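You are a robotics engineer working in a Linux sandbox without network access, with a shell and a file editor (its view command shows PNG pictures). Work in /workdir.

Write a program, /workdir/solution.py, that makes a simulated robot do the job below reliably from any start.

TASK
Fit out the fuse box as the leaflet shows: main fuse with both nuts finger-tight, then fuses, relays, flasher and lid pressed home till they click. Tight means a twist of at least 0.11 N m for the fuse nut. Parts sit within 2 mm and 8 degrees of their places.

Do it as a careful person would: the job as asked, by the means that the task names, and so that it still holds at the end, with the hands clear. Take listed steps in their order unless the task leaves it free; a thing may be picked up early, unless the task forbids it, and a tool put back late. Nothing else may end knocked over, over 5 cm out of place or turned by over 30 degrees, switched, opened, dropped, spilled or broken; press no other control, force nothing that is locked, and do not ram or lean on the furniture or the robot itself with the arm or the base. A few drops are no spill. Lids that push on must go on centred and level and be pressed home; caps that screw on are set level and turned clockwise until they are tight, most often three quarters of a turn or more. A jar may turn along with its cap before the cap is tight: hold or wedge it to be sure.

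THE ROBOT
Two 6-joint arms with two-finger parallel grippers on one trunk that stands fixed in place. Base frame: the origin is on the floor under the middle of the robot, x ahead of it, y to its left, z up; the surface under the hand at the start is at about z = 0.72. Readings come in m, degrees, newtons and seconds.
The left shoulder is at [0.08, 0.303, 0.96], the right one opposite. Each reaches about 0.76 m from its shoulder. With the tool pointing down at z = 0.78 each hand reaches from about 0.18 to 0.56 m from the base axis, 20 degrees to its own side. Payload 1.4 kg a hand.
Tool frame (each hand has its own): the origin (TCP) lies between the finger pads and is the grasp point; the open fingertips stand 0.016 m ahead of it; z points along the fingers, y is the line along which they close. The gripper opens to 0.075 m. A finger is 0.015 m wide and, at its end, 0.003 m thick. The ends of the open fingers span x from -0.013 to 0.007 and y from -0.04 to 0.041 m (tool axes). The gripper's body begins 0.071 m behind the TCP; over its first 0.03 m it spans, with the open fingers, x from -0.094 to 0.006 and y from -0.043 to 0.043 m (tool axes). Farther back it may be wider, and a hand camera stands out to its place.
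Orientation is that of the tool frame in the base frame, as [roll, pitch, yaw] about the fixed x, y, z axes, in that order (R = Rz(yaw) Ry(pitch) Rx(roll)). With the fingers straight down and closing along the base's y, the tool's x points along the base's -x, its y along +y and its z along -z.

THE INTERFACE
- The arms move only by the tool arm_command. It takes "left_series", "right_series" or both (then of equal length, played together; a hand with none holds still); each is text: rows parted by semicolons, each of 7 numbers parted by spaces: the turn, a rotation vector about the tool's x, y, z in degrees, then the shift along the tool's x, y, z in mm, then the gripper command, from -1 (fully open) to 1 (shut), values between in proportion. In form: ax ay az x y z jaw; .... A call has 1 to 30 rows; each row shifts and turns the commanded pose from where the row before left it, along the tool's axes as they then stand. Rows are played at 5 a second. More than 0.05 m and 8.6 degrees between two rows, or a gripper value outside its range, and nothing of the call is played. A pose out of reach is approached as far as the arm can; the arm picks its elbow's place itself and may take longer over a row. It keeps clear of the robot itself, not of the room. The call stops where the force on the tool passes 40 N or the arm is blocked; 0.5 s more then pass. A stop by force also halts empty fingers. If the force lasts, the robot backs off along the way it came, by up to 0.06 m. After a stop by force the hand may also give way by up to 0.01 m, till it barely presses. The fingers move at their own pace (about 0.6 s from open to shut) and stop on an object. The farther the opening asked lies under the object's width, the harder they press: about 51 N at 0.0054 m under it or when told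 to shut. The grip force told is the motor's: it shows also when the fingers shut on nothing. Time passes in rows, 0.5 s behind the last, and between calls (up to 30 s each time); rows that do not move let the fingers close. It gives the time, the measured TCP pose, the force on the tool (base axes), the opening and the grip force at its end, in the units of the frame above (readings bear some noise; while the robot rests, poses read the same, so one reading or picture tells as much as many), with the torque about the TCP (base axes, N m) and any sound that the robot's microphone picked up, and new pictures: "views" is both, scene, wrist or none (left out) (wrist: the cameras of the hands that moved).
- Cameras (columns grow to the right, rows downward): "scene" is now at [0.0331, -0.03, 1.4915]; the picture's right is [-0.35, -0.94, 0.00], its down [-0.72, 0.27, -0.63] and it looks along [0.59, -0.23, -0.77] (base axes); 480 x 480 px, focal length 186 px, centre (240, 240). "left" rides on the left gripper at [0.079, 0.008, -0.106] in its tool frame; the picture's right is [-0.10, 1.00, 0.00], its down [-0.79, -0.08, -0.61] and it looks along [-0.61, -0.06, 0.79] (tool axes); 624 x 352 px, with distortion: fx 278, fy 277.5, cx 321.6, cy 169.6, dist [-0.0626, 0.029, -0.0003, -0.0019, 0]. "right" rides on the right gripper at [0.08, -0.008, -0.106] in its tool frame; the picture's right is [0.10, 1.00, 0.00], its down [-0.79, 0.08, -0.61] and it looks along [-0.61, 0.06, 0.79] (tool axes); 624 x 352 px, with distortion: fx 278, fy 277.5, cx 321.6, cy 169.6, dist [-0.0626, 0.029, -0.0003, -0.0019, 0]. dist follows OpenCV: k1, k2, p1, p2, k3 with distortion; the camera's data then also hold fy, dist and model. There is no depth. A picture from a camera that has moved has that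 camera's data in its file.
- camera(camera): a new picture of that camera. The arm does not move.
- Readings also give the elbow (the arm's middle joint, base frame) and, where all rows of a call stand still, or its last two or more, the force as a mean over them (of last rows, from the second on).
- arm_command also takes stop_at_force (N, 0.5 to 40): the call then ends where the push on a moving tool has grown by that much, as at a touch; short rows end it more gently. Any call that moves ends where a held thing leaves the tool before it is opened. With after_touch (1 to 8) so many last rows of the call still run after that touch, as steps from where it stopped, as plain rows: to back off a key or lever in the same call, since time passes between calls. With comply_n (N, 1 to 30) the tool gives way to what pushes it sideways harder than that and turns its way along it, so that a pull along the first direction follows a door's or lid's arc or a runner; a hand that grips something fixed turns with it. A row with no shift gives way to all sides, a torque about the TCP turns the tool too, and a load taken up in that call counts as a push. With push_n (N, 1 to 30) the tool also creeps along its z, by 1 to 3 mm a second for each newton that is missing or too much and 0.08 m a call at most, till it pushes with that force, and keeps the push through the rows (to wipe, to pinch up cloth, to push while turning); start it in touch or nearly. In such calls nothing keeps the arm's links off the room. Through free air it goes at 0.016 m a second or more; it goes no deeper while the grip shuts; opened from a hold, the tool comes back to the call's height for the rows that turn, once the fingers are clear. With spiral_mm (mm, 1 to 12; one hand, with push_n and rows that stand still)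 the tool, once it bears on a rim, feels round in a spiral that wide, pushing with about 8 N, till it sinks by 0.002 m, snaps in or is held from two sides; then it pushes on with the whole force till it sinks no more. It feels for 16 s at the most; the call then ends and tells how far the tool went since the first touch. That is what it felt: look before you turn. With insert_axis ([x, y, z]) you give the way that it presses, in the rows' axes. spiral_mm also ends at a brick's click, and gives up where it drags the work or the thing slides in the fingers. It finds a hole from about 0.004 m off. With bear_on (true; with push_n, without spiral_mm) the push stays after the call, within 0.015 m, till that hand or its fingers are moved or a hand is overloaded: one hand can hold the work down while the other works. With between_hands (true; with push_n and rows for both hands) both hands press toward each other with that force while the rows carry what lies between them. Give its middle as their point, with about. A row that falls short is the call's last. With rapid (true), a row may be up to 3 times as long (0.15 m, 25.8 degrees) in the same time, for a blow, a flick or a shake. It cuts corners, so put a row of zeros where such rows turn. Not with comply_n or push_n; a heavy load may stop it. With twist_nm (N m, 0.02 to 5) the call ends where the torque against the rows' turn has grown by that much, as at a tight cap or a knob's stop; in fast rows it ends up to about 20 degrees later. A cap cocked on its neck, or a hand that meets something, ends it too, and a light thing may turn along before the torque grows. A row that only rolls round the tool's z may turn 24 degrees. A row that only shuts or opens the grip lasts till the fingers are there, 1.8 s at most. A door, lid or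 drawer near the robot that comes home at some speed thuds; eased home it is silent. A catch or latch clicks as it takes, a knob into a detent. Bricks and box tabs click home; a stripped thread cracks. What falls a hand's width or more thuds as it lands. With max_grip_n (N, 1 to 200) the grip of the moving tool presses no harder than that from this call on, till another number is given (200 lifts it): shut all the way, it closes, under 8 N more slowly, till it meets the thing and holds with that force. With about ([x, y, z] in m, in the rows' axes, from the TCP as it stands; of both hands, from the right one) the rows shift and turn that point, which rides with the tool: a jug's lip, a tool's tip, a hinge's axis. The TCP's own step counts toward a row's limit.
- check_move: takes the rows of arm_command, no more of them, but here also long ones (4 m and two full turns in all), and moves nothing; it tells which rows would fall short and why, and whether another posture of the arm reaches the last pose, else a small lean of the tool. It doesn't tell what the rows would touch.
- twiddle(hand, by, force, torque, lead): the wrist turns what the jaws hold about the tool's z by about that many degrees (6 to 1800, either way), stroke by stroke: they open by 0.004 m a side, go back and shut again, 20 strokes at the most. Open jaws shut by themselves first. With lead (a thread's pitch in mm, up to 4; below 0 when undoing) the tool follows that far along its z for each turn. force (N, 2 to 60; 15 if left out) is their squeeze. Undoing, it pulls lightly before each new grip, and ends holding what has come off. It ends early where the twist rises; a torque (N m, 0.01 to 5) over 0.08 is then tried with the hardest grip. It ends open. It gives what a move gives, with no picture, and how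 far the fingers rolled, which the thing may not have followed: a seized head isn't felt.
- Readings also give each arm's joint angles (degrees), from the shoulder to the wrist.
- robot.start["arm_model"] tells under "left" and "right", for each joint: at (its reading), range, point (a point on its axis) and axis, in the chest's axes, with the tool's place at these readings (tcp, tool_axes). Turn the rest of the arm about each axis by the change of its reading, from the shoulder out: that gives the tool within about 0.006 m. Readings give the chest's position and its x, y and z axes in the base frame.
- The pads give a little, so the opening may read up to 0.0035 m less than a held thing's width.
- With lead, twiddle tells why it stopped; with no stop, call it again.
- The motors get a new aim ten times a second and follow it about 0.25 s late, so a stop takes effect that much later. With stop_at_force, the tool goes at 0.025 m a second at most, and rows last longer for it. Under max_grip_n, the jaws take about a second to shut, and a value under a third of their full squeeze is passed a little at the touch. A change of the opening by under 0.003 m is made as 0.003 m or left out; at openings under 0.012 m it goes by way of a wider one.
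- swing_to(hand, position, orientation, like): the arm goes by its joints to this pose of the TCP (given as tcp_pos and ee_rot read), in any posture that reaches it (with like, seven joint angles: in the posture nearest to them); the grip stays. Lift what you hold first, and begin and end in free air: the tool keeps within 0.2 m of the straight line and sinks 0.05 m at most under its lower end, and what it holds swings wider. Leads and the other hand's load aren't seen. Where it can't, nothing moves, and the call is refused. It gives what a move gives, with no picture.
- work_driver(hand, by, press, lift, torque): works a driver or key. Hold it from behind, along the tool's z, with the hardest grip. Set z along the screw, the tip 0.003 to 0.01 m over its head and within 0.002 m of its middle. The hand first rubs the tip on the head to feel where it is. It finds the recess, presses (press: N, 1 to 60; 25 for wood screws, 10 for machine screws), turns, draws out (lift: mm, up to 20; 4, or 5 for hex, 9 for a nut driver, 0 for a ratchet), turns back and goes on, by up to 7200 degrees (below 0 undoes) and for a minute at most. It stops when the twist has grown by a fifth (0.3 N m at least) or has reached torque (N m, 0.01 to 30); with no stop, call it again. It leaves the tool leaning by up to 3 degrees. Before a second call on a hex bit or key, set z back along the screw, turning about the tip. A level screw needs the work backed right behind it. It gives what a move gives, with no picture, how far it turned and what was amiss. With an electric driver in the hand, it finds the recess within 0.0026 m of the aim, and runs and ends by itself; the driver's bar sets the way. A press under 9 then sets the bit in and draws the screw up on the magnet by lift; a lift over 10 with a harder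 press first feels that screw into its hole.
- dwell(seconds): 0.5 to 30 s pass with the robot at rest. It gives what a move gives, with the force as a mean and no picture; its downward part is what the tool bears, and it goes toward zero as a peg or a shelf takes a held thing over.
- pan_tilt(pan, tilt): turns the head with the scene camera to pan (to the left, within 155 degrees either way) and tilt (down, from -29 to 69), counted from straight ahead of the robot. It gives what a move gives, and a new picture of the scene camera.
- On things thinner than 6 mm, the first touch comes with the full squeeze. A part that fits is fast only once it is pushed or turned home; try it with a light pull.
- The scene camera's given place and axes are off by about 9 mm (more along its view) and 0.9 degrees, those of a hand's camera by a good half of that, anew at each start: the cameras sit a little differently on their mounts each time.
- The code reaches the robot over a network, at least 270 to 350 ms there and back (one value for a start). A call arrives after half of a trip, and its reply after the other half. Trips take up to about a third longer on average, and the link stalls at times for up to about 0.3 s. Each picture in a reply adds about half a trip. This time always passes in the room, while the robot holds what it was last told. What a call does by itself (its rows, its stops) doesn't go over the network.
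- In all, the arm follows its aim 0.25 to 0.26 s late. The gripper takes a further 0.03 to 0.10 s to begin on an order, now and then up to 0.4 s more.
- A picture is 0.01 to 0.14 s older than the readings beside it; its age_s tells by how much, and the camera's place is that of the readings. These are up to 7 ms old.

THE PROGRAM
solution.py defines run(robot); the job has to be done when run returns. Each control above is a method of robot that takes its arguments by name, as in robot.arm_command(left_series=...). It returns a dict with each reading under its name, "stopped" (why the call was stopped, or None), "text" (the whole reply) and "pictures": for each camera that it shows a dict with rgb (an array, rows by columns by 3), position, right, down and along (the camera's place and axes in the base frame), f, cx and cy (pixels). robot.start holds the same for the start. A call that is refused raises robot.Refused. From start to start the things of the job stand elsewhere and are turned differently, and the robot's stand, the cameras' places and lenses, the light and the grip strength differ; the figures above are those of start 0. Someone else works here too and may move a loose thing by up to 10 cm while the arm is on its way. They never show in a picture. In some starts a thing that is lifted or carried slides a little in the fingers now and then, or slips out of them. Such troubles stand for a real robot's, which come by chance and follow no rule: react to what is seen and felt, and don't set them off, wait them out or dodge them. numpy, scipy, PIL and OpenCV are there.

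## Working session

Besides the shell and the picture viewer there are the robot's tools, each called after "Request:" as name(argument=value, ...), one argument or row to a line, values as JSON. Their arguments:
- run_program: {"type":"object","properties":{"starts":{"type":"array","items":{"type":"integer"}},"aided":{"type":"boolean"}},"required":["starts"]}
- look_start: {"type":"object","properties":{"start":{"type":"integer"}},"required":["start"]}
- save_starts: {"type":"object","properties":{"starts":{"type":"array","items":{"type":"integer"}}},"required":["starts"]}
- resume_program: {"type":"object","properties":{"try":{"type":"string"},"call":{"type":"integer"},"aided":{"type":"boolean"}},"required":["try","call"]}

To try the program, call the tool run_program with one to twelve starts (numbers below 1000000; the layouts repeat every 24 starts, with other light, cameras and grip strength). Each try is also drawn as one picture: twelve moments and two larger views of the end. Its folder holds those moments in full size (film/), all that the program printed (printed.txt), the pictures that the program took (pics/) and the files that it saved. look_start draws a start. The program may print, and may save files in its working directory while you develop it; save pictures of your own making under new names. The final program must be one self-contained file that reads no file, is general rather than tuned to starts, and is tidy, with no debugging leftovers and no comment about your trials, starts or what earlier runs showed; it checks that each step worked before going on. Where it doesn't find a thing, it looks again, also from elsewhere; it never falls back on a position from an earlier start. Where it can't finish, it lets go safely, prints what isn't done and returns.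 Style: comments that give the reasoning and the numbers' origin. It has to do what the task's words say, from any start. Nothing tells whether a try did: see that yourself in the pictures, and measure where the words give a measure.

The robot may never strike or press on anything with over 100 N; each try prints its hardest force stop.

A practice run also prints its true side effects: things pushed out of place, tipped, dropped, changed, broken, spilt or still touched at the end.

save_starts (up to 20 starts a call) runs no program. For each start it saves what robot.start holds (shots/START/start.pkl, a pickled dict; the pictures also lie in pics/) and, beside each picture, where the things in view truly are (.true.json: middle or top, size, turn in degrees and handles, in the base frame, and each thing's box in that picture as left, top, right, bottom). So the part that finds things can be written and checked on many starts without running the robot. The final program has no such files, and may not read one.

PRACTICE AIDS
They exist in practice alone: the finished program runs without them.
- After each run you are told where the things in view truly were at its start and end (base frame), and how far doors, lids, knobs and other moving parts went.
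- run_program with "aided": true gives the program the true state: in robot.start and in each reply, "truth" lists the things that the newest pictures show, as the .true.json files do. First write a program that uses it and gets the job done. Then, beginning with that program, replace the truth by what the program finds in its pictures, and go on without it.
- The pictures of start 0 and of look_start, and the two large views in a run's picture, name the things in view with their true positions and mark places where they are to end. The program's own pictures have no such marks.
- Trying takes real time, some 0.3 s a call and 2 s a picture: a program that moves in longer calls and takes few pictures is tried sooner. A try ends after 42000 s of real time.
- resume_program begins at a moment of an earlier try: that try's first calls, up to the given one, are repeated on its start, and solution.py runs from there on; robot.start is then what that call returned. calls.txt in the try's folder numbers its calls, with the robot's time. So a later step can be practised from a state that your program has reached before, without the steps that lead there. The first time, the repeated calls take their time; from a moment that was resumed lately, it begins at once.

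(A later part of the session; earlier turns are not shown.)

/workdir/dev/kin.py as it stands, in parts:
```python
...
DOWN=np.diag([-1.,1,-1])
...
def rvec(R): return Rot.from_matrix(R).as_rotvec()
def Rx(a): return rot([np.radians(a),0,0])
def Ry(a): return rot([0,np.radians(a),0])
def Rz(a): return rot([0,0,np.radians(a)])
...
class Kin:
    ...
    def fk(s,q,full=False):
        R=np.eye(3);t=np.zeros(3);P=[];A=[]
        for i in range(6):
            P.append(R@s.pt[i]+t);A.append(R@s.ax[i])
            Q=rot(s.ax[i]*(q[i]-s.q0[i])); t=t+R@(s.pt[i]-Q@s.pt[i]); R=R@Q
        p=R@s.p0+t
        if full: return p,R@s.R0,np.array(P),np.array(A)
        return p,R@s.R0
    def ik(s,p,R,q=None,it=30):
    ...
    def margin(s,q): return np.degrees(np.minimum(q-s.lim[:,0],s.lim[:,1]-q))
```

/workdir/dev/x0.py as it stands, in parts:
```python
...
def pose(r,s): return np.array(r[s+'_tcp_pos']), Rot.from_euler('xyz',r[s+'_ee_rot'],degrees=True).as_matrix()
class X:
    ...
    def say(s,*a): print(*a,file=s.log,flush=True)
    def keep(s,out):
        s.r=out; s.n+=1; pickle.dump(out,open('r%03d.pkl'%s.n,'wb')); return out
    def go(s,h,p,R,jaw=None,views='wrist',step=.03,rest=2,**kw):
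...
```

Request:
run_program(
  starts=[0],
)

```text
start 0: the program ran to its end; ended at 62 s after 37 calls; force stops 0; side effects: none; picture: runs/005_start0/film.png
truly, at the start (base frame, m): main fuse middle [0.423, 0.041, 0.726], turned 75.0 degrees; ten amp fuse middle [0.687, -0.377, 0.722], turned -41.0 degrees; fifteen amp fuse middle [0.418, -0.273, 0.722], turned -97.0 degrees; ten amp fuse middle [0.31, -0.424, 0.722], turned 39.0 degrees; fifteen amp fuse middle [0.568, -0.593, 0.722], turned 131.0 degrees; twenty amp fuse middle [0.314, -0.215, 0.722], turned -153.0 degrees; horn relay middle [0.728, -0.453, 0.734], turned 116.0 degrees; fan relay middle [0.699, -0.281, 0.734], turned -164.0 degrees; pump relay middle [0.415, -0.172, 0.734], turned -63.0 degrees; flasher unit middle [0.475, -0.566, 0.734], turned -99.0 degrees; cartridge fuse middle [0.368, -0.27, 0.726], turned 63.0 degrees; fuse nut middle [0.445, -0.114, 0.725], turned -123.0 degrees; fuse nut middle [0.503, -0.306, 0.725], turned -139.0 degrees; fuse box lid middle [0.673, 0.062, 0.749], turned -178.0 degrees; fuse block middle [0.517, -0.439, 0.728], turned -100.0 degrees; short lead boot middle [0.596, 0.477, 0.728], turned 170.0 degrees
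truly, at the end (base frame, m): main fuse middle [0.423, 0.041, 0.726], turned 75.0 degrees; ten amp fuse middle [0.687, -0.377, 0.722], turned -41.0 degrees; fifteen amp fuse middle [0.418, -0.273, 0.722], turned -97.0 degrees; twenty amp fuse middle [0.669, -0.528, 0.722], turned -92.0 degrees; thirty amp fuse middle [0.712, -0.109, 0.722], turned -74.0 degrees; horn relay middle [0.728, -0.453, 0.734], turned 116.0 degrees; fan relay middle [0.699, -0.281, 0.734], turned -164.0 degrees; pump relay middle [0.415, -0.172, 0.734], turned -63.0 degrees; flasher unit middle [0.475, -0.566, 0.734], turned -99.0 degrees; fuse nut middle [0.445, -0.114, 0.725], turned -123.0 degrees; fuse nut middle [0.503, -0.306, 0.725], turned -139.0 degrees; fuse box lid middle [0.673, 0.062, 0.749], turned -178.0 degrees; fuse block middle [0.517, -0.439, 0.728], turned -100.0 degrees; short lead boot middle [0.596, 0.477, 0.728], turned 170.0 degrees; fuse box leaflet middle [0.862, -0.189, 0.853], turned -99.0 degrees; long lead boot middle [0.633, 0.416, 0.728], turned -10.0 degrees
```

```bash
cd /workdir; cut -c1-190 runs/005_start0/log.txt; python3 - <<'E'
import cv2,pickle,numpy as np
def im(n): return pickle.load(open('runs/005_start0/r%03d.pkl'%n,'rb'))['pictures']['right']['rgb'][::-1,::-1,::-1]
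t=[cv2.resize(im(n)[110:352,60:560],None,fx=1.9,fy=1.9,interpolation=cv2.INTER_CUBIC) for n in(30,31,33,32)]
cv2.imwrite('pics/a.png',np.vstack([np.hstack(t[:2]),np.hstack(t[2:])]))
E
```

```text
1 right [ 0.45 -0.19  0.9 ] err [-11.6  -2.2   1.4] [0.18 1.5  0.97] [16.3, 21.3, 0.0, 96.8, 44.0, 94.7, 14.6] [-2.9, -1.4, -0.6] 0.0749 None 1.7s []
2 right [ 0.45 -0.19  0.9 ] err [-11.2  -2.1   1.7] [0.18 1.5  0.87] [16.3, 21.3, 0.0, 96.8, 44.0, 94.7, 14.6] [-2.9, -1.3, -1.2] 0.0749 None 0.7s []
3 right [ 0.45 -0.19  0.9 ] err [-11.2  -2.1   1.7] [0.18 1.5  0.87] [16.3, 21.3, 0.0, 96.8, 44.0, 94.7, 14.6] [-2.8, -1.0, 0.1] 0.0749 None 0.7s []
4 right [ 0.45 -0.19  0.9 ] err [-11.2  -2.1   1.7] [0.18 1.5  0.87] [16.3, 21.3, 0.0, 96.8, 44.0, 94.7, 14.6] [-4.1, -0.4, -0.3] 0.0749 None 0.7s []
5 right [ 0.451 -0.19   0.9  ] err [-10.5  -1.7   2. ] [0.18 1.3  0.87] [16.2, 21.5, 0.0, 96.4, 44.0, 94.7, 14.6] [-2.2, -1.9, 0.5] 0.0749 None 0.9s []
6 right [ 0.452 -0.19   0.9  ] err [-10.7  -1.5   2.1] [0.18 1.3  0.87] [16.2, 21.7, 0.0, 96.2, 44.0, 94.7, 14.6] [-2.8, -1.1, -0.5] 0.0749 None 0.7s []
7 right [ 0.453 -0.19   0.9  ] err [-11.3  -1.7   2.2] [0.18 1.2  0.87] [16.2, 21.7, 0.0, 96.1, 44.0, 94.7, 14.6] [-2.3, -1.2, -0.7] 0.0749 None 0.7s []
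8 right [ 0.454 -0.19   0.9  ] err [-9.6 -0.9  2.5] [0.28 1.   0.8 ] [16.2, 22.1, 0.0, 95.5, 44.0, 94.7, 14.6] [-2.4, -1.1, -0.5] 0.0749 None 0.9s []
9 right [ 0.455 -0.19   0.9  ] err [-8.9 -0.5  3. ] [0.28 0.9  0.8 ] [16.2, 22.3, 0.0, 95.1, 44.0, 94.7, 14.6] [-3.6, -1.0, -0.6] 0.0749 None 0.6s []
10 right [ 0.456 -0.19   0.9  ] err [-9.9 -0.5  3. ] [0.28 0.9  0.8 ] [16.2, 22.3, 0.0, 95.1, 44.0, 94.7, 14.6] [-3.0, -0.9, -1.2] 0.0749 None 0.7s []
11 right [ 0.455 -0.19   0.9  ] err [-8.9 -0.5  3. ] [0.28 0.9  0.8 ] [16.2, 22.3, 0.0, 95.1, 44.0, 94.7, 14.6] [-2.5, -1.2, -0.3] 0.0749 None 0.9s []
12 right [ 0.454 -0.19   0.9  ] err [-7.9 -0.5  3. ] [0.28 0.9  0.8 ] [16.2, 22.3, 0.0, 95.1, 44.0, 94.7, 14.6] [-2.0, -1.3, -0.1] 0.0749 None 0.8s []
13 right [ 0.453 -0.19   0.9  ] err [-7.1 -0.2  3.1] [0.28 0.9  0.9 ] [16.2, 22.3, 0.0, 95.2, 44.0, 94.7, 14.6] [-1.0, -0.2, -0.3] 0.0749 None 0.7s []
14 right [ 0.452 -0.19   0.9  ] err [-6.1 -0.2  3.1] [0.28 0.9  0.9 ] [16.2, 22.3, 0.0, 95.2, 44.0, 94.7, 14.6] [-1.1, -0.2, 1.0] 0.0749 None 0.8s []
15 right [ 0.451 -0.19   0.9  ] err [-5.2  0.   3.1] [0.28 0.9  0.9 ] [16.2, 22.3, 0.0, 95.2, 44.0, 94.7, 14.6] [-0.1, -0.4, 1.2] 0.0749 None 0.7s []
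16 right [ 0.45 -0.19  0.9 ] err [-4.2  0.   3.1] [0.28 0.9  0.9 ] [16.2, 22.3, 0.0, 95.2, 44.0, 94.7, 14.6] [-0.2, 0.1, 0.9] 0.0749 None 0.8s []
17 right [ 0.45  -0.189  0.9  ] err [-4.  -0.9  3. ] [0.28 0.9  0.8 ] [16.3, 22.2, 0.0, 95.2, 44.0, 94.7, 14.7] [-0.4, -0.2, 0.9] 0.0749 None 0.7s []
18 right [ 0.45  -0.188  0.9  ] err [-4.  -1.8  3. ] [0.37 0.9  0.73] [16.3, 22.2, 0.0, 95.2, 44.0, 94.7, 14.8] [0.6, -0.4, 1.1] 0.0749 None 0.7s []
19 right [ 0.45  -0.187  0.9  ] err [-4.2 -2.2  3. ] [0.37 0.8  0.63] [16.4, 22.3, 0.0, 95.2, 44.0, 94.8, 15.0] [-0.5, -0.5, 0.9] 0.0749 None 0.7s []
20 right [ 0.45  -0.186  0.9  ] err [-4.6 -2.3  2.9] [0.37 0.8  0.63] [16.5, 22.3, 0.0, 95.2, 44.0, 94.8, 15.2] [-0.7, -1.0, -0.5] 0.0749 None 0.8s []
21 right [ 0.45  -0.185  0.9  ] err [-4.8 -1.9  3. ] [0.37 0.8  0.63] [16.7, 22.3, 0.0, 95.2, 44.0, 94.9, 15.3] [-0.9, -1.0, 0.5] 0.0749 None 0.7s []
22 right [ 0.45  -0.184  0.9  ] err [-4.9 -2.5  3. ] [0.37 0.8  0.63] [16.8, 22.3, 0.0, 95.2, 44.0, 94.9, 15.4] [-0.5, -1.0, 0.7] 0.0749 None 0.7s []
23 right [ 0.45  -0.185  0.9  ] err [-4.9 -1.6  3. ] [0.37 0.8  0.63] [16.8, 22.3, 0.0, 95.2, 44.0, 94.9, 15.4] [-1.3, 0.3, 0.3] 0.0749 None 0.8s []
24 right [ 0.45  -0.186  0.9  ] err [-4.9 -0.7  3. ] [0.37 0.8  0.63] [16.8, 22.3, 0.0, 95.2, 44.0, 94.9, 15.4] [-0.1, -0.2, 1.0] 0.0749 None 1.1s []
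25 right [ 0.45  -0.187  0.9  ] err [-4.9  0.3  3. ] [0.37 0.8  0.63] [16.8, 22.3, 0.0, 95.2, 44.0, 94.9, 15.4] [0.2, -0.6, -0.5] 0.0749 None 1.1s []
26 right [ 0.45  -0.188  0.9  ] err [-4.7  0.8  3. ] [0.37 0.8  0.53] [16.7, 22.3, 0.0, 95.2, 44.0, 94.9, 15.4] [-0.7, 0.4, 0.5] 0.0749 None 1.0s []
27 right [ 0.45  -0.189  0.9  ] err [-4.6  1.1  3. ] [0.37 0.8  0.53] [16.6, 22.2, 0.0, 95.2, 44.0, 94.9, 15.4] [-0.1, -0.2, -0.1] 0.0749 None 1.0s []
28 right [ 0.45 -0.19  0.9 ] err [-4.4  1.7  3. ] [0.37 0.8  0.43] [16.5, 22.2, 0.0, 95.2, 44.0, 94.9, 15.4] [0.1, 0.1, 0.1] 0.0749 None 1.1s []
29 right [ 0.66 -0.17  0.92] err [-5.6  7.6  8.6] [1.19 0.09 0.47] [14.5, 53.9, 0.0, 45.0, 40.0, 98.5, 11.4] [-5.3, -0.7, -0.3] 0.0749 None 2.1s []
30 right [ 0.71 -0.12  0.93] err [-11.7 -12.6  25.7] [ 1.76 -1.22  0.86] [16.8, 67.5, 0.0, 17.7, 44.4, 101.2, 11.4] [-0.5, -0.2, 0.8] 0.0749 None 1.3s ['right hand out of reach, approached a
31 right [ 0.72 -0.2   0.93] err [-24.7 -20.6 -30.4] [-0.58  6.1  -1.36] [8.6, 63.4, 0.0, 34.6, 38.5, 97.2, 6.7] [3.6, 0.8, -0.3] 0.0749 None 1.4s []
32 right [ 0.72 -0.2   0.86] err [-24.4 -19.6  -1.1] [-0.33  3.   -1.06] [8.6, 61.7, 0.0, 47.7, 26.1, 97.1, 6.6] [1.9, 1.1, -0.1] 0.0749 None 2.0s []
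33 right [ 0.71 -0.12  0.86] err [-19.1 -11.7  11.8] [0.47 0.6  1.22] [17.0, 64.0, 0.0, 41.5, 28.0, 101.2, 11.2] [-5.1, -1.3, 0.0] 0.0749 None 1.6s []
34 right [ 0.54 -0.19  0.83] err [-19.3 -16.4 -11.9] [-0.57  2.9  -0.71] [11.3, 52.9, 0.0, 64.0, 54.4, 92.5, 11.7] [3.4, 1.3, -1.1] 0.0749 None 1.8s []
35 right [ 0.54 -0.19  0.78] err [-24.  -17.1  13.3] [-0.48  2.4  -0.69] [11.3, 52.9, 0.0, 69.8, 48.0, 92.5, 11.7] [0.0, 0.9, 0.7] 0.0749 None 1.4s []
36 right [ 0.5  -0.19  0.78] err [-15.  -16.6  15.7] [-0.3  -0.2  -0.31] [11.5, 52.9, 0.0, 69.8, 55.2, 90.7, 11.7] [-1.7, -0.4, 0.3] 0.0749 None 1.3s []
37 right [ 0.48 -0.19  0.8 ] err [-19.6 -17.   13.6] [-0.69  0.3  -0.3 ] [11.4, 57.4, 0.0, 59.6, 71.3, 89.0, 11.7] [-3.2, -0.5, 0.1] 0.0749 None 1.6s []
```

View /workdir/pics/a.png

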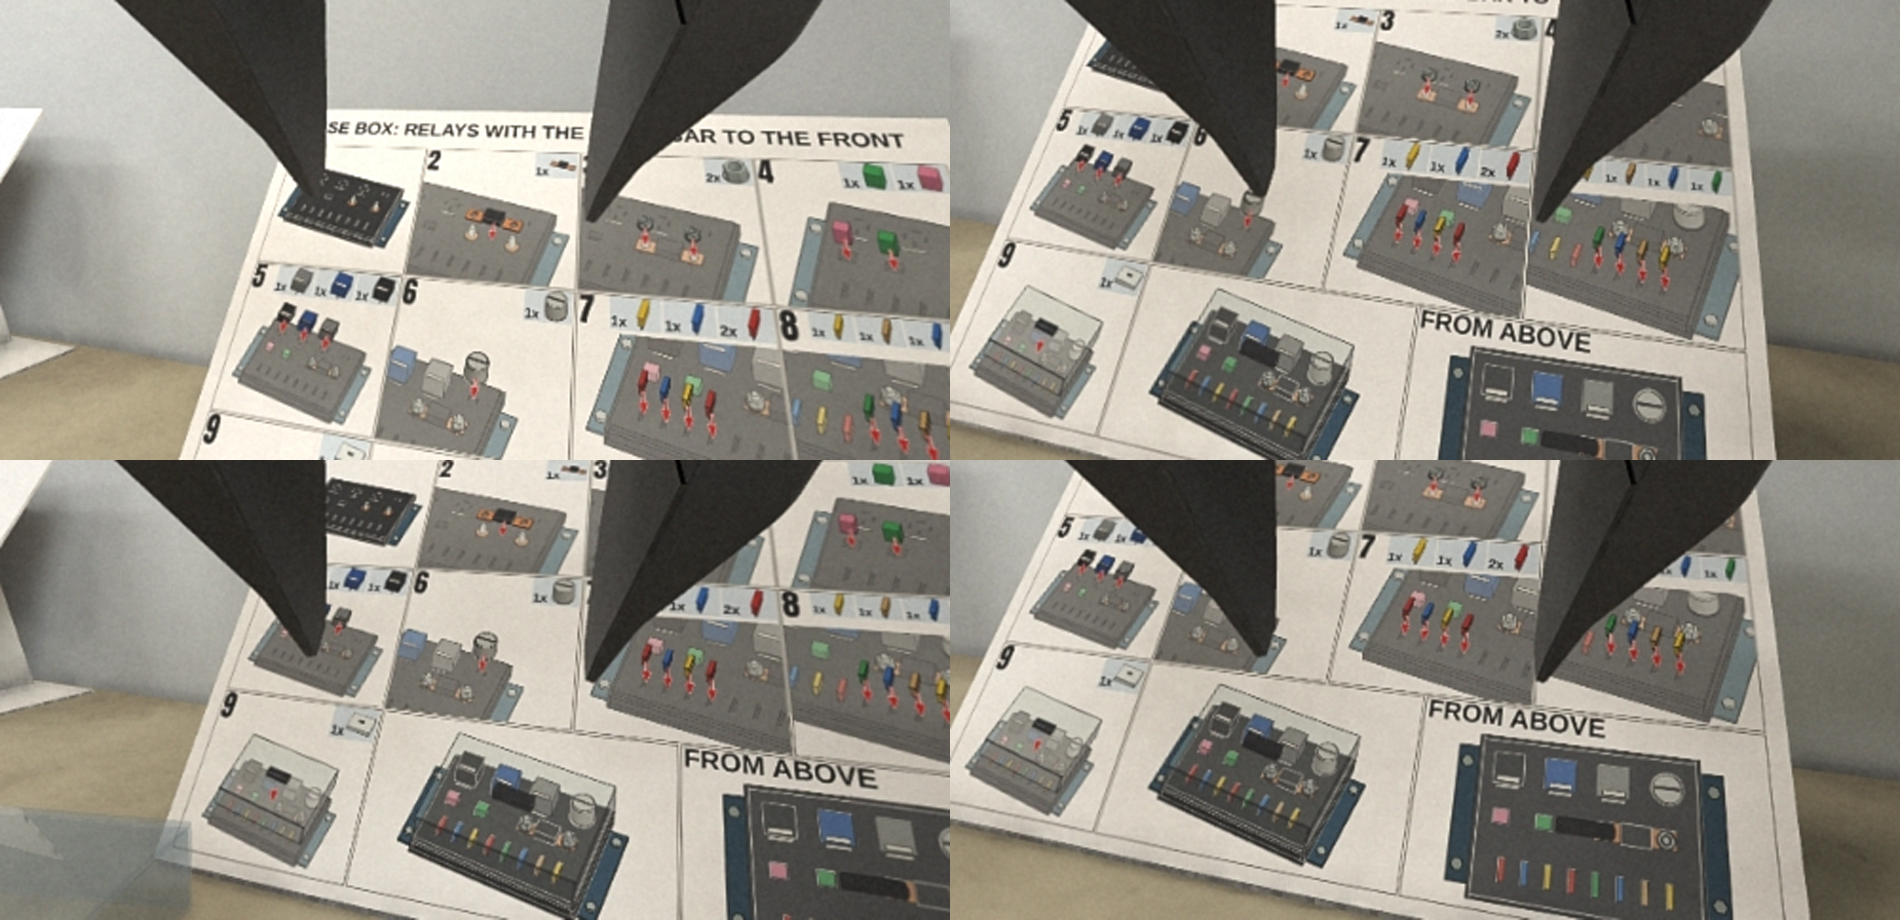

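```bash
cd /workdir; grep -o "approached.*" runs/005_start0/log.txt | cut -c1-300
python3 - <<'E'
import sys;sys.path.insert(0,'dev')
from kin import *
import pickle
np.set_printoptions(precision=4,suppress=True)
st=pickle.load(open('shots/0/start.pkl','rb'))
for h in('right','left'):
    k=Kin(st,h)
    p,R,P,A=k.fk(np.radians([0,0,0,0,90,0]),True); print(p,R,P,A,sep='\n')
E
```

```text
approached as far as the arm can:row 3 (row 3: the arm is stretched; short by 0.025 m and 3.0 degrees)']
[ 0.0639 -0.3     1.7093]
[[ 1.      0.0001 -0.0001]
 [-0.0001  1.      0.    ]
 [ 0.0001 -0.      1.    ]]
[[ 0.06   -0.3     0.9191]
 [ 0.08   -0.3     0.96  ]
 [ 0.08   -0.3     1.224 ]
 [ 0.02   -0.3     1.469 ]
 [-0.0195 -0.3     1.543 ]
 [ 0.02   -0.3     1.5783]]
[[ 0.      0.      1.    ]
 [ 0.      1.      0.    ]
 [ 0.      1.     -0.    ]
 [ 0.      1.     -0.    ]
 [ 1.     -0.      0.0001]
 [-0.0001  0.      1.    ]]
[0.0642 0.3    1.7092]
[[ 1.     -0.0002  0.0001]
 [ 0.0002  1.      0.0001]
 [-0.0001 -0.0001  1.    ]]
[[ 0.06    0.3     0.9191]
 [ 0.08    0.3     0.96  ]
 [ 0.0801  0.3     1.224 ]
 [ 0.0202  0.2999  1.469 ]
 [-0.0194  0.3     1.543 ]
 [ 0.0201  0.3     1.5783]]
[[ 0.      0.     -1.    ]
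 [-0.0001  1.      0.    ]
 [-0.0001  1.      0.    ]
 [-0.0001  1.     -0.    ]
 [-1.     -0.0001  0.    ]
 [-0.0001 -0.0001 -1.    ]]
```

```bash
cd /workdir; cat >> dev/x0.py <<'E'
    def q(s,h): return np.radians(s.r[h+'_joint angles'])[J]
    def reach(s,h,p,R,q=None,m=3):
        k=s.kin[h]; q,ok=k.ik(np.array(p,float),R,k.q0 if q is None else q,60)
        return q if ok and k.margin(q).min()>m and q[2]>np.radians(24) else None
    def goj(s,h,p,R,jaw=None,views='wrist',rest=2,**kw):
        """joint-space move"""
        if jaw is None: jaw=s.jaw[h]
        s.jaw[h]=jaw
        k=s.kin[h]; p0,R0=s.cmd[h]; p=np.array(p,float)
        q0,_=k.ik(p0,R0,s.q(h)); q1=s.reach(h,p,R,q0)
        if q1 is None: q1=s.reach(h,p,R)
        if q1 is None: s.say('unreachable',h,p); return None
        for n in range(1,200):
            P=[(p0,R0)]+[k.fk(q0+(q1-q0)*(i+1)/n) for i in range(n)]
            rows=[list(np.degrees(rvec(A[1].T@B[1])))+list(A[1].T@(B[0]-A[0])*1000)+[jaw] for A,B in zip(P,P[1:])]
            a=np.array(rows)
            if np.linalg.norm(a[:,:3],axis=1).max()<8 and np.linalg.norm(a[:,3:6],axis=1).max()<35: break
        rows+= [[0]*6+[jaw]]*rest
        t=time.time()
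        while rows:
            out=s.robot.arm_command(**{h+'_series':';'.join(' '.join('%.3f'%v for v in w) for w in rows[:30])},views=views if len(rows)<=30 else 'none',**kw); rows=rows[30:]
        s.keep(out)
        s.cmd[h]=(p,R)
        q,Q=pose(out,h)
        s.say(s.n,h,np.round(p,4),'err',np.round((q-p)*1000,1),np.round(np.degrees(rvec(Q@R.T)),2),'dq',np.round(np.degrees(q1-s.q(h)),1),out[h+'_contact_force'],out[h+'_opening'],out['stopped'],'%.1fs'%(time.time()-t),[k+':'+str(out[k]) for k in out if 'reach' in k])
        return out
def T(yaw=0,lean=0,roll=0,side=0): return Rz(yaw)@Ry(-lean)@Rx(side)@DOWN@Rz(roll)
E
cat > solution.py <<'E'
import sys; sys.path.insert(0,'/workdir/dev')
from x0 import *
def run(robot):
    x=X(robot); go=x.goj
    rng=np.random.default_rng(0)
    c=np.array([0.545,-0.195,0.75])
    go('right',(0.42,-0.22,0.90),T(10,10),views='none')
    def views(h,c,N,yaw0):
        V=[]
        while len(V)<N:
            R=T(yaw0,rng.uniform(-20,35),rng.uniform(-100,100),rng.uniform(-25,25))
            # target a little off the finger tips, towards the free half of the picture
            d=rng.uniform(.13,.24)
            p=c+rng.uniform(-.03,.03,3)*[1,1,0]-R@(np.array([.08,0,-.106])+d*np.array([-.45,0,.89]))
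            corners=np.array([[0,0,.016],[-.094,.05,-.07],[-.094,-.05,-.07],[.1,0,-.1],[0,.04,.016],[0,-.04,.016]])
            if (p+corners@R.T)[:,2].min()<.80: continue
            q=x.reach(h,p,R,m=8)
            if q is None or q[2]<.55: continue
            V.append((q[5],p,R))
        return sorted(V,key=lambda v:v[0])
    for _,p,R in views('right',c,36,12): go('right',p,R)
    for _,p,R in views('right',np.array([.517,-.439,.735]),8,-15)[::-1]: go('right',p,R)
    go('right',(0.36,-0.3,0.95),T(0,10),views='none')
    # the left camera looks at the right hand's fingers
    go('left',(0.36,0.12,0.98),T(-60,45),views='none')
    for jaw in(-1,.5,1):
        for roll in (-90,-45,0,45,90) if jaw==-1 else (90,0) if jaw==.5 else (0,90):
            go('right',(0.40,-0.02,0.94),T(35,10,roll-35 if roll>-80 else -110),jaw=jaw,views='none')
            x.keep(robot.camera(camera='left')); x.say(x.n,'cam',x.r.keys())
E
```

```text
(no output)
```

Request:
run_program(
  starts=[0],
  aided=true,
)

```text
start 0: the program crashed; ended at 114 s after 49 calls; force stops 0; side effects: none; picture: runs/006_start0/film.png
truly, at the start (base frame, m): main fuse middle [0.423, 0.041, 0.726], turned 75.0 degrees; ten amp fuse middle [0.687, -0.377, 0.722], turned -41.0 degrees; fifteen amp fuse middle [0.418, -0.273, 0.722], turned -97.0 degrees; ten amp fuse middle [0.31, -0.424, 0.722], turned 39.0 degrees; fifteen amp fuse middle [0.568, -0.593, 0.722], turned 131.0 degrees; twenty amp fuse middle [0.314, -0.215, 0.722], turned -153.0 degrees; horn relay middle [0.728, -0.453, 0.734], turned 116.0 degrees; fan relay middle [0.699, -0.281, 0.734], turned -164.0 degrees; pump relay middle [0.415, -0.172, 0.734], turned -63.0 degrees; flasher unit middle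 [0.475, -0.566, 0.734], turned -99.0 degrees; cartridge fuse middle [0.368, -0.27, 0.726], turned 63.0 degrees; fuse nut middle [0.445, -0.114, 0.725], turned -123.0 degrees; fuse nut middle [0.503, -0.306, 0.725], turned -139.0 degrees; fuse box lid middle [0.673, 0.062, 0.749], turned -178.0 degrees; fuse block middle [0.517, -0.439, 0.728], turned -100.0 degrees; short lead boot middle [0.596, 0.477, 0.728], turned 170.0 degrees
truly, at the end (base frame, m): main fuse middle [0.423, 0.041, 0.726], turned 75.0 degrees; ten amp fuse middle [0.687, -0.377, 0.722], turned -41.0 degrees; fifteen amp fuse middle [0.418, -0.273, 0.722], turned -97.0 degrees; ten amp fuse middle [0.31, -0.424, 0.722], turned 39.0 degrees; thirty amp fuse middle [0.712, -0.109, 0.722], turned -74.0 degrees; five amp fuse middle [0.674, -0.088, 0.722], turned 121.0 degrees; twenty amp fuse middle [0.314, -0.215, 0.722], turned -153.0 degrees; horn relay middle [0.728, -0.453, 0.734], turned 116.0 degrees; fan relay middle [0.699, -0.281, 0.734], turned -164.0 degrees; pump relay middle [0.415, -0.172, 0.734], turned -63.0 degrees; flasher unit middle [0.475, -0.566, 0.734], turned -99.0 degrees; cartridge fuse middle [0.368, -0.27, 0.726], turned 63.0 degrees; cartridge fuse middle [0.676, -0.598, 0.726], turned 82.0 degrees; fuse nut middle [0.445, -0.114, 0.725], turned -123.0 degrees; fuse box lid middle [0.673, 0.062, 0.749], turned -178.0 degrees
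Traceback (most recent call last):
  File "solution.py", line 28, in run
    go('right',(0.40,-0.02,0.94),T(35,10,roll-35 if roll>-80 else -110),jaw=jaw,views='none')
    ~~^^^^^^^^^^^^^^^^^^^^^^^^^^^^^^^^^^^^^^^^^^^^^^^^^^^^^^^^^^^^^^^^^^^^^^^^^^^^^^^^^^^^^^^
  File "/workdir/dev/x0.py", line 38, in goj
    q0,_=k.ik(p0,R0,s.q(h)); q1=s.reach(h,p,R,q0)
                    ~~~^^^
  File "/workdir/dev/x0.py", line 29, in q
    def q(s,h): return np.radians(s.r[h+'_joint angles'])[J]
                                  ~~~^^^^^^^^^^^^^^^^^^^
KeyError: 'right_joint angles'
```

```bash
cd /workdir; cat > tools/mont.py <<'E'
import cv2,pickle,numpy as np,sys
def load(run,n): return pickle.load(open(f'/workdir/runs/{run}/r{n:03d}.pkl','rb'))
def mont(t,cols,out='/workdir/pics/a.png'):
    h=max(x.shape[0] for x in t);w=max(x.shape[1] for x in t)
    t=[np.pad(x,((0,h-x.shape[0]),(0,w-x.shape[1]),(0,0))) for x in t]
    t+=[np.zeros_like(t[0])]*(-len(t)%cols)
    cv2.imwrite(out,np.vstack([np.hstack(t[i:i+cols]) for i in range(0,len(t),cols)]))
if __name__=='__main__':
    run=sys.argv[1];cols=int(sys.argv[2]);sc=float(sys.argv[3]);t=[]
    for a in sys.argv[4:]:
        for c,p in load(run,int(a))['pictures'].items():
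            im=cv2.resize(np.ascontiguousarray(p['rgb'][:,:,::-1]),None,fx=sc,fy=sc,interpolation=cv2.INTER_AREA if sc<1 else cv2.INTER_CUBIC)
            cv2.putText(im,a+c[0],(3,14),0,.5,(0,255,255),1);t.append(im)
    mont(t,cols)
E
python3 tools/mont.py 006_start0 3 0.9 2 8 14 18 22 26 30 40 49; cut -c1-170 runs/006_start0/log.txt | sed -n '2,14p'; tail -1 runs/006_start0/log.txt
```

```text
2 right [ 0.5408 -0.2369  0.8272] err [2.7 2.4 7.8] [-0.8  -1.72 -0.65] dq [-0.6  1.5 -1.   1.2 -1.1 -1.2] [-5.0, -0.8, -1.3] 0.0749 None 2.7s []
3 right [ 0.5432 -0.2149  0.8267] err [ -5.2  -1.  -14. ] [-0.06  2.68  0.53] dq [ 0.2 -2.2  1.  -1.6  0.8  0.6] [2.5, 1.9, -0.3] 0.0749 None 1.8s []
4 right [ 0.4918 -0.1818  0.8376] err [ -3.8  -1.4 -13.8] [-0.93  2.72  0.93] dq [ 0.2 -2.   0.5 -1.   0.9  0.9] [1.9, 1.8, -1.4] 0.0749 None 1.6s []
5 right [ 0.5189 -0.2065  0.8495] err [ 2.9 -0.6  8.7] [-0.28 -1.7   0.65] dq [-0.1  1.6 -1.1  1.4 -0.8  0.9] [-2.8, -1.3, -0.6] 0.0749 None 1.4s []
6 right [ 0.5081 -0.2364  0.8262] err [ -4.6  -2.4 -13.5] [-1.34  2.38  0.69] dq [-0.2 -2.3  1.3 -1.8 -1.   1. ] [3.1, -0.6, -0.4] 0.0749 None 2.1s []
7 right [ 0.5199 -0.1957  0.8272] err [-7.1 -0.5 -3.1] [0.09 1.23 1.11] dq [-0.   0.5 -1.2 -0.3  0.8  0.9] [-2.2, -1.0, 0.1] 0.0749 None 1.7s []
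8 right [ 0.5156 -0.2505  0.836 ] err [ 3.4 -1.3  7.1] [-0.93 -2.08  0.66] dq [-0.3  1.7 -1.4  1.6 -1.1  0.5] [-3.8, -0.4, 0.5] 0.0749 None 1.8s []
9 right [ 0.5237 -0.1797  0.8363] err [-4.5  3.3 10.3] [0.77 0.56 1.31] dq [-0.3  1.4  0.  -1.6  1.   0.9] [-2.1, -0.7, 1.3] 0.0749 None 1.8s []
10 right [ 0.4896 -0.2332  0.828 ] err [ -5.4  -1.5 -10.2] [-1.73  2.26  0.79] dq [-0.4 -1.9  0.8 -1.5 -1.1  0.7] [2.4, 0.8, -1.1] 0.0749 None 1.4s []
11 right [ 0.4901 -0.1988  0.841 ] err [3.  4.1 6.3] [ 1.11 -1.27  1.19] dq [-0.1  1.2 -0.5  1.   0.9  0.9] [-3.2, -0.7, -0.1] 0.0749 None 1.5s []
12 right [ 0.5032 -0.1906  0.8243] err [ -4.5  -2.2 -11.8] [-1.94  2.18  0.62] dq [-0.3 -2.2  1.1 -1.6 -1.1  0.7] [3.2, 1.0, -0.5] 0.0749 None 1.5s []
13 right [ 0.5141 -0.2179  0.8263] err [-1.5 -2.4 -6.7] [-1.19 -0.35  0.51] dq [-0.1 -0.2 -1.1  1.3 -1.1  0.8] [-1.8, -0.5, -0.3] 0.0749 None 1.6s []
14 right [ 0.5077 -0.2184  0.8392] err [ 2.6 -0.5  7.1] [ 0.88 -1.8   0.81] dq [ 0.3  1.6 -1.3  1.4  0.8  1. ] [-3.5, -0.4, -0.3] 0.0749 None 1.4s []
49 cam dict_keys(['stopped', 'text', 'taken', 'truth', 'pictures'])
```

View /workdir/pics/a.png

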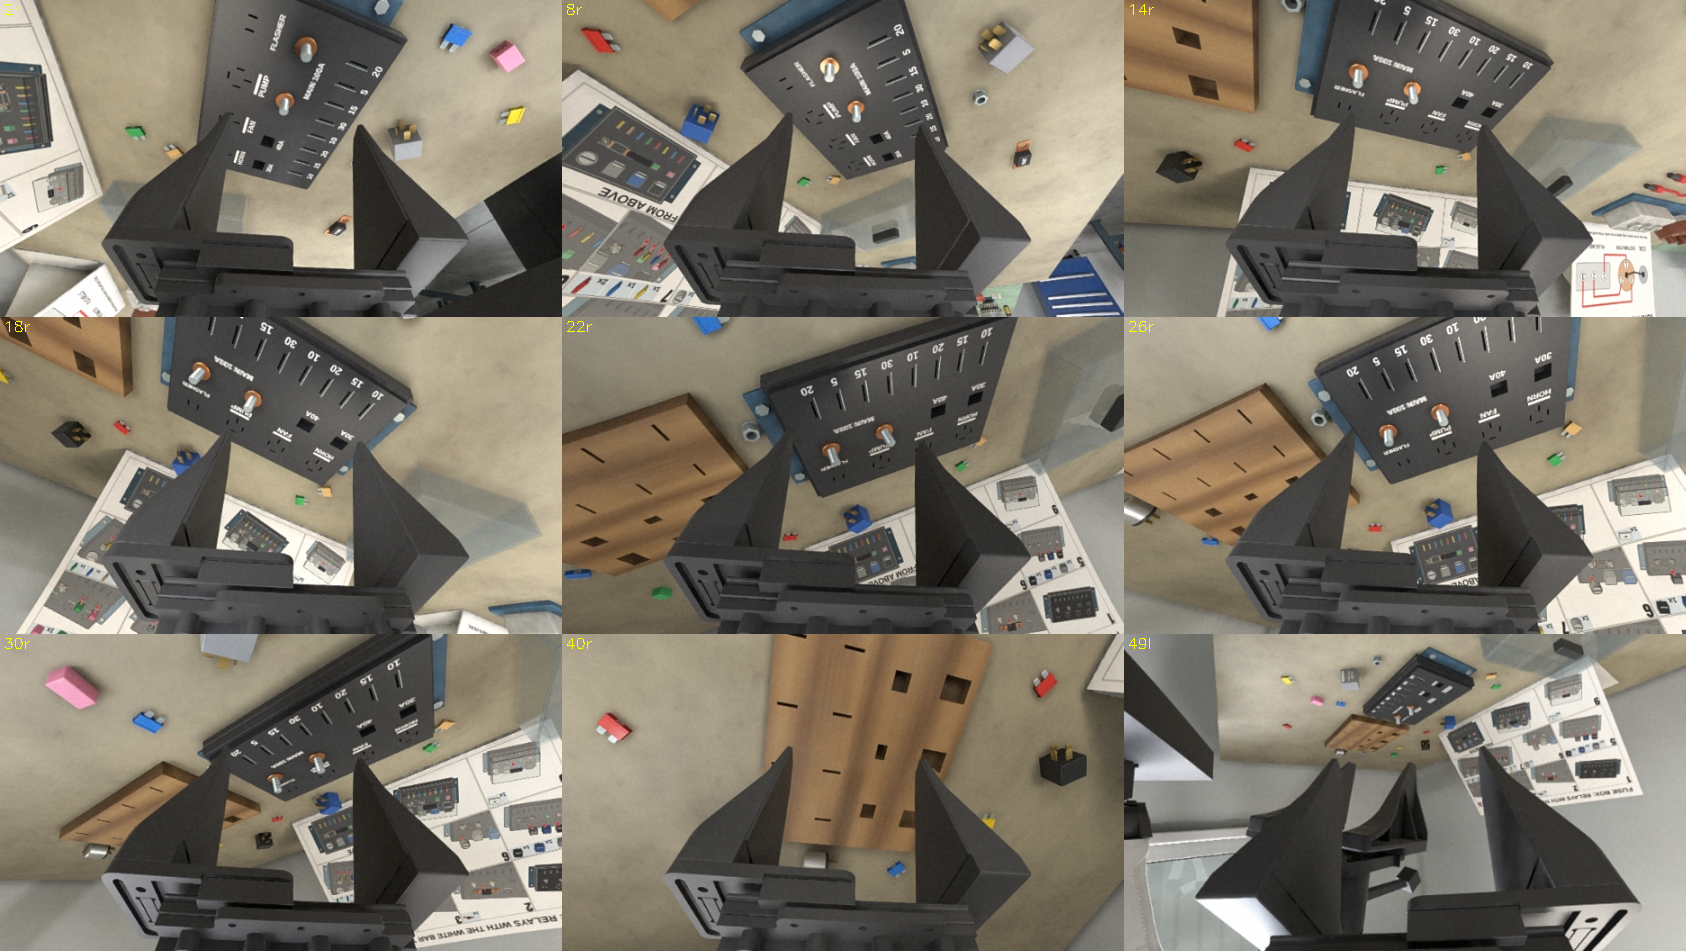

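```bash
cd /workdir; cat > dev/cam.py <<'E'
import numpy as np, cv2
from kin import *
class Cam:
    """R columns: right, down, along; p position"""
    def __init__(s,pic):
        s.rgb=pic['rgb']; s.p=np.array(pic['position'],float)
        s.R=Rot.from_matrix(np.array([pic['right'],pic['down'],pic['along']],float).T).as_matrix()
        s.K=np.array([[pic['f'],0,pic['cx']],[0,pic.get('fy',pic['f']),pic['cy']],[0,0,1.]])
        s.dist=np.array(pic.get('dist',np.zeros(5)),float)
    def pix(s,X):
        z=np.maximum(X[...,2],1e-4); x=X[...,0]/z; y=X[...,1]/z; k1,k2,p1,p2,k3=s.dist
        r=np.minimum(x*x+y*y,4); g=1+r*(k1+r*(k2+r*k3))
        return np.stack([s.K[0,0]*(x*g+2*p1*x*y+p2*(r+2*x*x))+s.K[0,2],s.K[1,1]*(y*g+p1*(r+2*y*y)+2*p2*x*y)+s.K[1,2]],-1)
    def proj(s,P): return s.pix((np.asarray(P,float)-s.p)@s.R)
    def norm(s,uv):
        uv=np.asarray(uv,float)
        n=cv2.undistortPointsIter(uv.reshape(-1,1,2),s.K,s.dist,None,None,(3,20,1e-9)).reshape(uv.shape)
        return np.concatenate([n,np.ones_like(n[...,:1])],-1)
    def ray(s,uv): return s.norm(uv)@s.R.T
    def on(s,uv,z):
        d=s.ray(uv); return s.p+d*((z-s.p[2])/d[...,2])[...,None]
    def warp(s,P,img=None,interp=cv2.INTER_LINEAR):
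        uv=s.proj(P).astype(np.float32)
        return cv2.remap(s.rgb if img is None else img,uv[...,0],uv[...,1],interp)
E
cat > tools/ba0.py <<'E'
import sys;sys.path[:0]=['/workdir/dev','/workdir/tools']
from cam import *; from mont import *
from scipy.optimize import least_squares
from scipy.sparse import lil_matrix
np.set_printoptions(precision=4,suppress=True,linewidth=200)
N=list(range(2,46)); recs=[load('006_start0',n) for n in N]; cams=[Cam(r['pictures']['right']) for r in recs]
sd=np.std([c.rgb.astype(float).mean(2) for c in cams],0)
med=np.median([c.rgb.mean(2) for c in cams],0); hi=np.percentile([c.rgb.mean(2) for c in cams],70,axis=0)
fm=np.zeros((352,624),np.uint8); cv2.fillPoly(fm,[np.array([(262,118),(245,118),(110,255),(110,352),(530,352),(530,255),(405,132),(390,132),(388,290),(330,290),(330,255),(250,255)])],1)
sift=cv2.SIFT_create(contrastThreshold=.02)
# rectified views at 0.33mm/px
xs=np.arange(.25,.80,.0004);ys=np.arange(-.62,.08,.0004);G=np.stack(list(np.meshgrid(xs,ys))+[np.full((len(ys),len(xs)),.74)],-1)
F=[]
for c in cams:
    w=c.warp(G,interp=cv2.INTER_CUBIC); m=c.warp(G,1-fm,cv2.INTER_NEAREST); m=cv2.erode(m*(np.linalg.norm(G-c.p,axis=-1)<.30).astype(np.uint8),np.ones((15,15)))
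    k,d=sift.detectAndCompute(cv2.cvtColor(w,cv2.COLOR_RGB2GRAY),m)
    P=np.array([[xs[0]+a.pt[0]*.0004,ys[0]+a.pt[1]*.0004,.74] for a in k]); F.append((c.proj(P),d,P))
print([len(f[0]) for f in F])
par={}
def find(a):
    while par.setdefault(a,a)!=a: a=par[a]
    return a
bf=cv2.BFMatcher()
for i in range(len(N)):
  for j in range(i):
    ms=[a for a,b in bf.knnMatch(F[i][1],F[j][1],k=2) if a.distance<.75*b.distance and np.linalg.norm(F[i][2][a.queryIdx]-F[j][2][a.trainIdx])<.04]
    if len(ms)<10: continue
    A=np.array([F[i][2][a.queryIdx][:2] for a in ms]);B=np.array([F[j][2][a.trainIdx][:2] for a in ms])
    H,inl=cv2.findHomography(A*1000,B*1000,cv2.RANSAC,.6)
    if inl is None or inl.sum()<10: continue
    for a,o in zip(ms,inl[:,0]):
        if o: par[find((i,a.queryIdx))]=find((j,a.trainIdx))
tr={}
for a in par: tr.setdefault(find(a),[]).append(a)
tr=[t for t in tr.values() if len(t)>=4 and len({a[0] for a in t})==len(t)]
obs=np.array([(i,k,*F[i][0][j]) for k,t in enumerate(tr) for i,j in t]); P0=np.array([np.mean([F[i][2][j] for i,j in t],0) for t in tr])
ci=obs[:,0].astype(int);pi=obs[:,1].astype(int);uv=obs[:,2:]
print(len(tr),len(obs),np.bincount(ci,minlength=len(N)))
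pickle.dump((N,ci,pi,uv,P0),open('dev/ba0.pkl','wb'))
E
time python3 tools/ba0.py
```

```text
[887, 845, 885, 701, 835, 744, 772, 690, 741, 740, 795, 797, 809, 742, 660, 785, 739, 819, 942, 727, 868, 789, 953, 975, 929, 954, 869, 902, 732, 747, 851, 902, 860, 909, 954, 760, 270, 225, 264, 298, 285, 200, 236, 282]
779 8106 [180 209 266 236 171 212 180 220 175 229 237 228 236 112 228 160 260 236 263 165 243 191 279 255 288 294 221 286 153 240 246 256 260 241 244 190   0   0   0   2   2   4   4   4]
real	0m32.884s
user	0m31.028s
sys	0m8.193s
```

```bash
cd /workdir; cat > tools/ba1.py <<'E'
import sys;sys.path[:0]=['/workdir/dev','/workdir/tools']
from cam import *; from mont import *
import scipy.sparse as sp, scipy.sparse.linalg as sl
np.set_printoptions(precision=2,suppress=True,linewidth=200)
N,ci,pi,uv,P=pickle.load(open('dev/ba0.pkl','rb')); k=ci<36; ci,pi,uv=ci[k],pi[k],uv[k]; N=N[:36]
recs=[load('006_start0',n) for n in N]; cams=[Cam(r['pictures']['right']) for r in recs]
n=cams[0].norm(uv)[:,:2]; p0=np.array([c.p for c in cams]);R0=np.array([c.R for c in cams]);p=p0.copy();R=R0.copy();Pp=P.copy()
def sk(v): z=0*v[:,0]; return np.array([[z,-v[:,2],v[:,1]],[v[:,2],z,-v[:,0]],[-v[:,1],v[:,0],z]]).transpose(2,0,1)
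nc=len(N)
for it in range(25):
    d=P[pi]-p[ci]; X=np.einsum('nij,ni->nj',R[ci],d); r=(X[:,:2]/X[:,2:]-n)*278
    w=1/np.sqrt(1+(r**2).sum(1)/(max(.3,20*.6**it))**2)/.3
    A=np.zeros((len(X),2,3));A[:,0,0]=A[:,1,1]=1/X[:,2];A[:,:,2]=-X[:,:2]/X[:,2:]**2;A=278*A@R[ci].transpose(0,2,1)*w[:,None,None]
    B=np.concatenate([-A,A@sk(d),A],2); col=np.concatenate([ci[:,None]*6+np.arange(6),nc*6+pi[:,None]*3+np.arange(3)],1)
    Jm=sp.csr_matrix((B.ravel(),(np.repeat(np.arange(2*len(X)),9),np.repeat(col,2,0).ravel())),shape=(2*len(X),nc*6+len(P)*3))
    e0=np.r_[np.c_[p-p0,Rot.from_matrix(R@R0.transpose(0,2,1)).as_rotvec()].ravel(),(P-Pp).ravel()]; W=np.r_[np.tile([100,100,100,20,20,20],nc),np.full(P.size,2.)]**2
    dx=sl.spsolve((Jm.T@Jm+sp.diags(W)).tocsc(),-(Jm.T@(r*w[:,None]).ravel()+W*e0))
    c=dx[:nc*6].reshape(-1,6);p+=c[:,:3];R=Rot.from_rotvec(c[:,3:]).as_matrix()@R;P+=dx[nc*6:].reshape(-1,3)
print('median res',np.median(np.linalg.norm(r,axis=1)))
cnt=np.bincount(pi,minlength=len(P)); g=(cnt>8)&(abs(P[:,0]-.55)<.06)&(abs(P[:,1]+.195)<.08)
for _ in range(5):
    co=np.linalg.lstsq(np.c_[P[g,:2]-[.55,-.195],np.ones(g.sum())],P[g,2],rcond=None)[0]; e=np.c_[P[:,:2]-[.55,-.195],np.ones(len(P))]@co-P[:,2]; g&=abs(e)<max(3*e[g].std(),.0005)
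print('plane',np.degrees(co[:2]),co[2]*1000,e[g].std()*1000,g.sum())
print(np.histogram(-e[cnt>4]*1000,np.arange(-36,30,2)))
for i in range(0,nc,3): print(np.array(recs[i]['right_joint angles'])[J],(p[i]-p0[i])*1000,np.degrees(rvec(R[i]@R0[i].T)),(p[i]-p0[i])@R0[i]*1000,np.degrees(rvec(R0[i].T@R[i])))
pickle.dump((N,p,R,P,co,cnt),open('dev/ba1.pkl','wb'))
E
time python3 tools/ba1.py
```

```text
median res 0.15251293971597124
plane [-1.09 -0.46] 741.0694080759907 0.14553539240055574 259
(array([  0,   0,   0,   0,   0,   0,   0,   0,   0,   0,   0,   0,   0,   0,   0,   0,   0, 307, 326,   2,   0,   0,   0,   0,   0,   0,   0,   0,   0,   0,   0,   0]), array([-36, -34, -32, -30, -28, -26, -24, -22, -20, -18, -16, -14, -12, -10,  -8,  -6,  -4,  -2,   0,   2,   4,   6,   8,  10,  12,  14,  16,  18,  20,  22,  24,  26,  28]))
[ 10.5  54.6  56.7  67.2  83.2 -84.2] [3.66 3.84 0.61] [-0.28  0.19 -0.33] [-4.31  2.58  1.83] [ 0.25 -0.06  0.4 ]
[ 24.2  44.8  77.3  45.9 116.8 -48. ] [0.77 4.87 0.1 ] [ 0.54  0.09 -0.09] [0.17 4.61 1.74] [-0.42  0.06  0.35]
[  5.6  49.   65.1  59.6  78.8 -42.1] [ 3.86 -0.14  0.74] [-0.22  0.03 -0.19] [-3.18  2.05  1.07] [ 0.19 -0.22  0.05]
[ 18.4  39.   82.8  44.5  95.9 -27.1] [1.98 1.16 1.19] [ 0.59  0.18 -0.09] [-0.99  2.22  0.88] [-0.3   0.25  0.49]
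[ 7.7 43.9 73.9 49.6 82.8 -1.2] [ 1.61 -2.45  0.09] [ 0.27 -0.1  -0.33] [-2.78  0.83  0.46] [-0.2  -0.1   0.38]
[11.7 36.6 96.  31.1 94.1  8. ] [-0.25 -0.88  0.74] [ 0.12 -0.1  -0.11] [-0.88  0.34 -0.71] [-0.11 -0.03  0.15]
[13.9 62.9 43.2 72.5 90.6 14.6] [ 1.23  0.58 -1.43] [ 0.11 -0.42 -0.07] [0.48 0.08 1.91] [-0.43  0.    0.1 ]
[14.3 37.9 89.9 40.8 98.8 35.6] [-0.73 -1.09  0.31] [ 0.36 -0.17 -0.26] [-1.26 -0.02 -0.47] [-0.05  0.04  0.47]
[ 6.4 47.9 69.  56.  88.8 42.2] [-0.45 -1.27 -0.61] [-0.28 -0.29 -0.33] [-1.38 -0.15  0.52] [-0.42 -0.27  0.15]
[ 0.  45.6 85.6 38.6 63.8 50.4] [-1.68 -2.55 -2.25] [-0.44  0.12 -0.23] [-3.67  0.23  0.93] [-0.3  -0.4  -0.08]
[-0.5 48.2 72.5 59.3 76.7 68.6] [-0.4  -0.57 -1.48] [-0.66 -0.01 -0.24] [-0.77 -0.31  1.41] [-0.62 -0.33  0.03]
[ 0.7 50.6 69.1 50.4 72.4 84.2] [-3.02 -1.16 -1.39] [-0.55 -0.4  -0.4 ] [-3.43  0.23  0.78] [-0.7   0.16  0.34]
real	0m2.356s
user	0m2.378s
sys	0m0.164s
```

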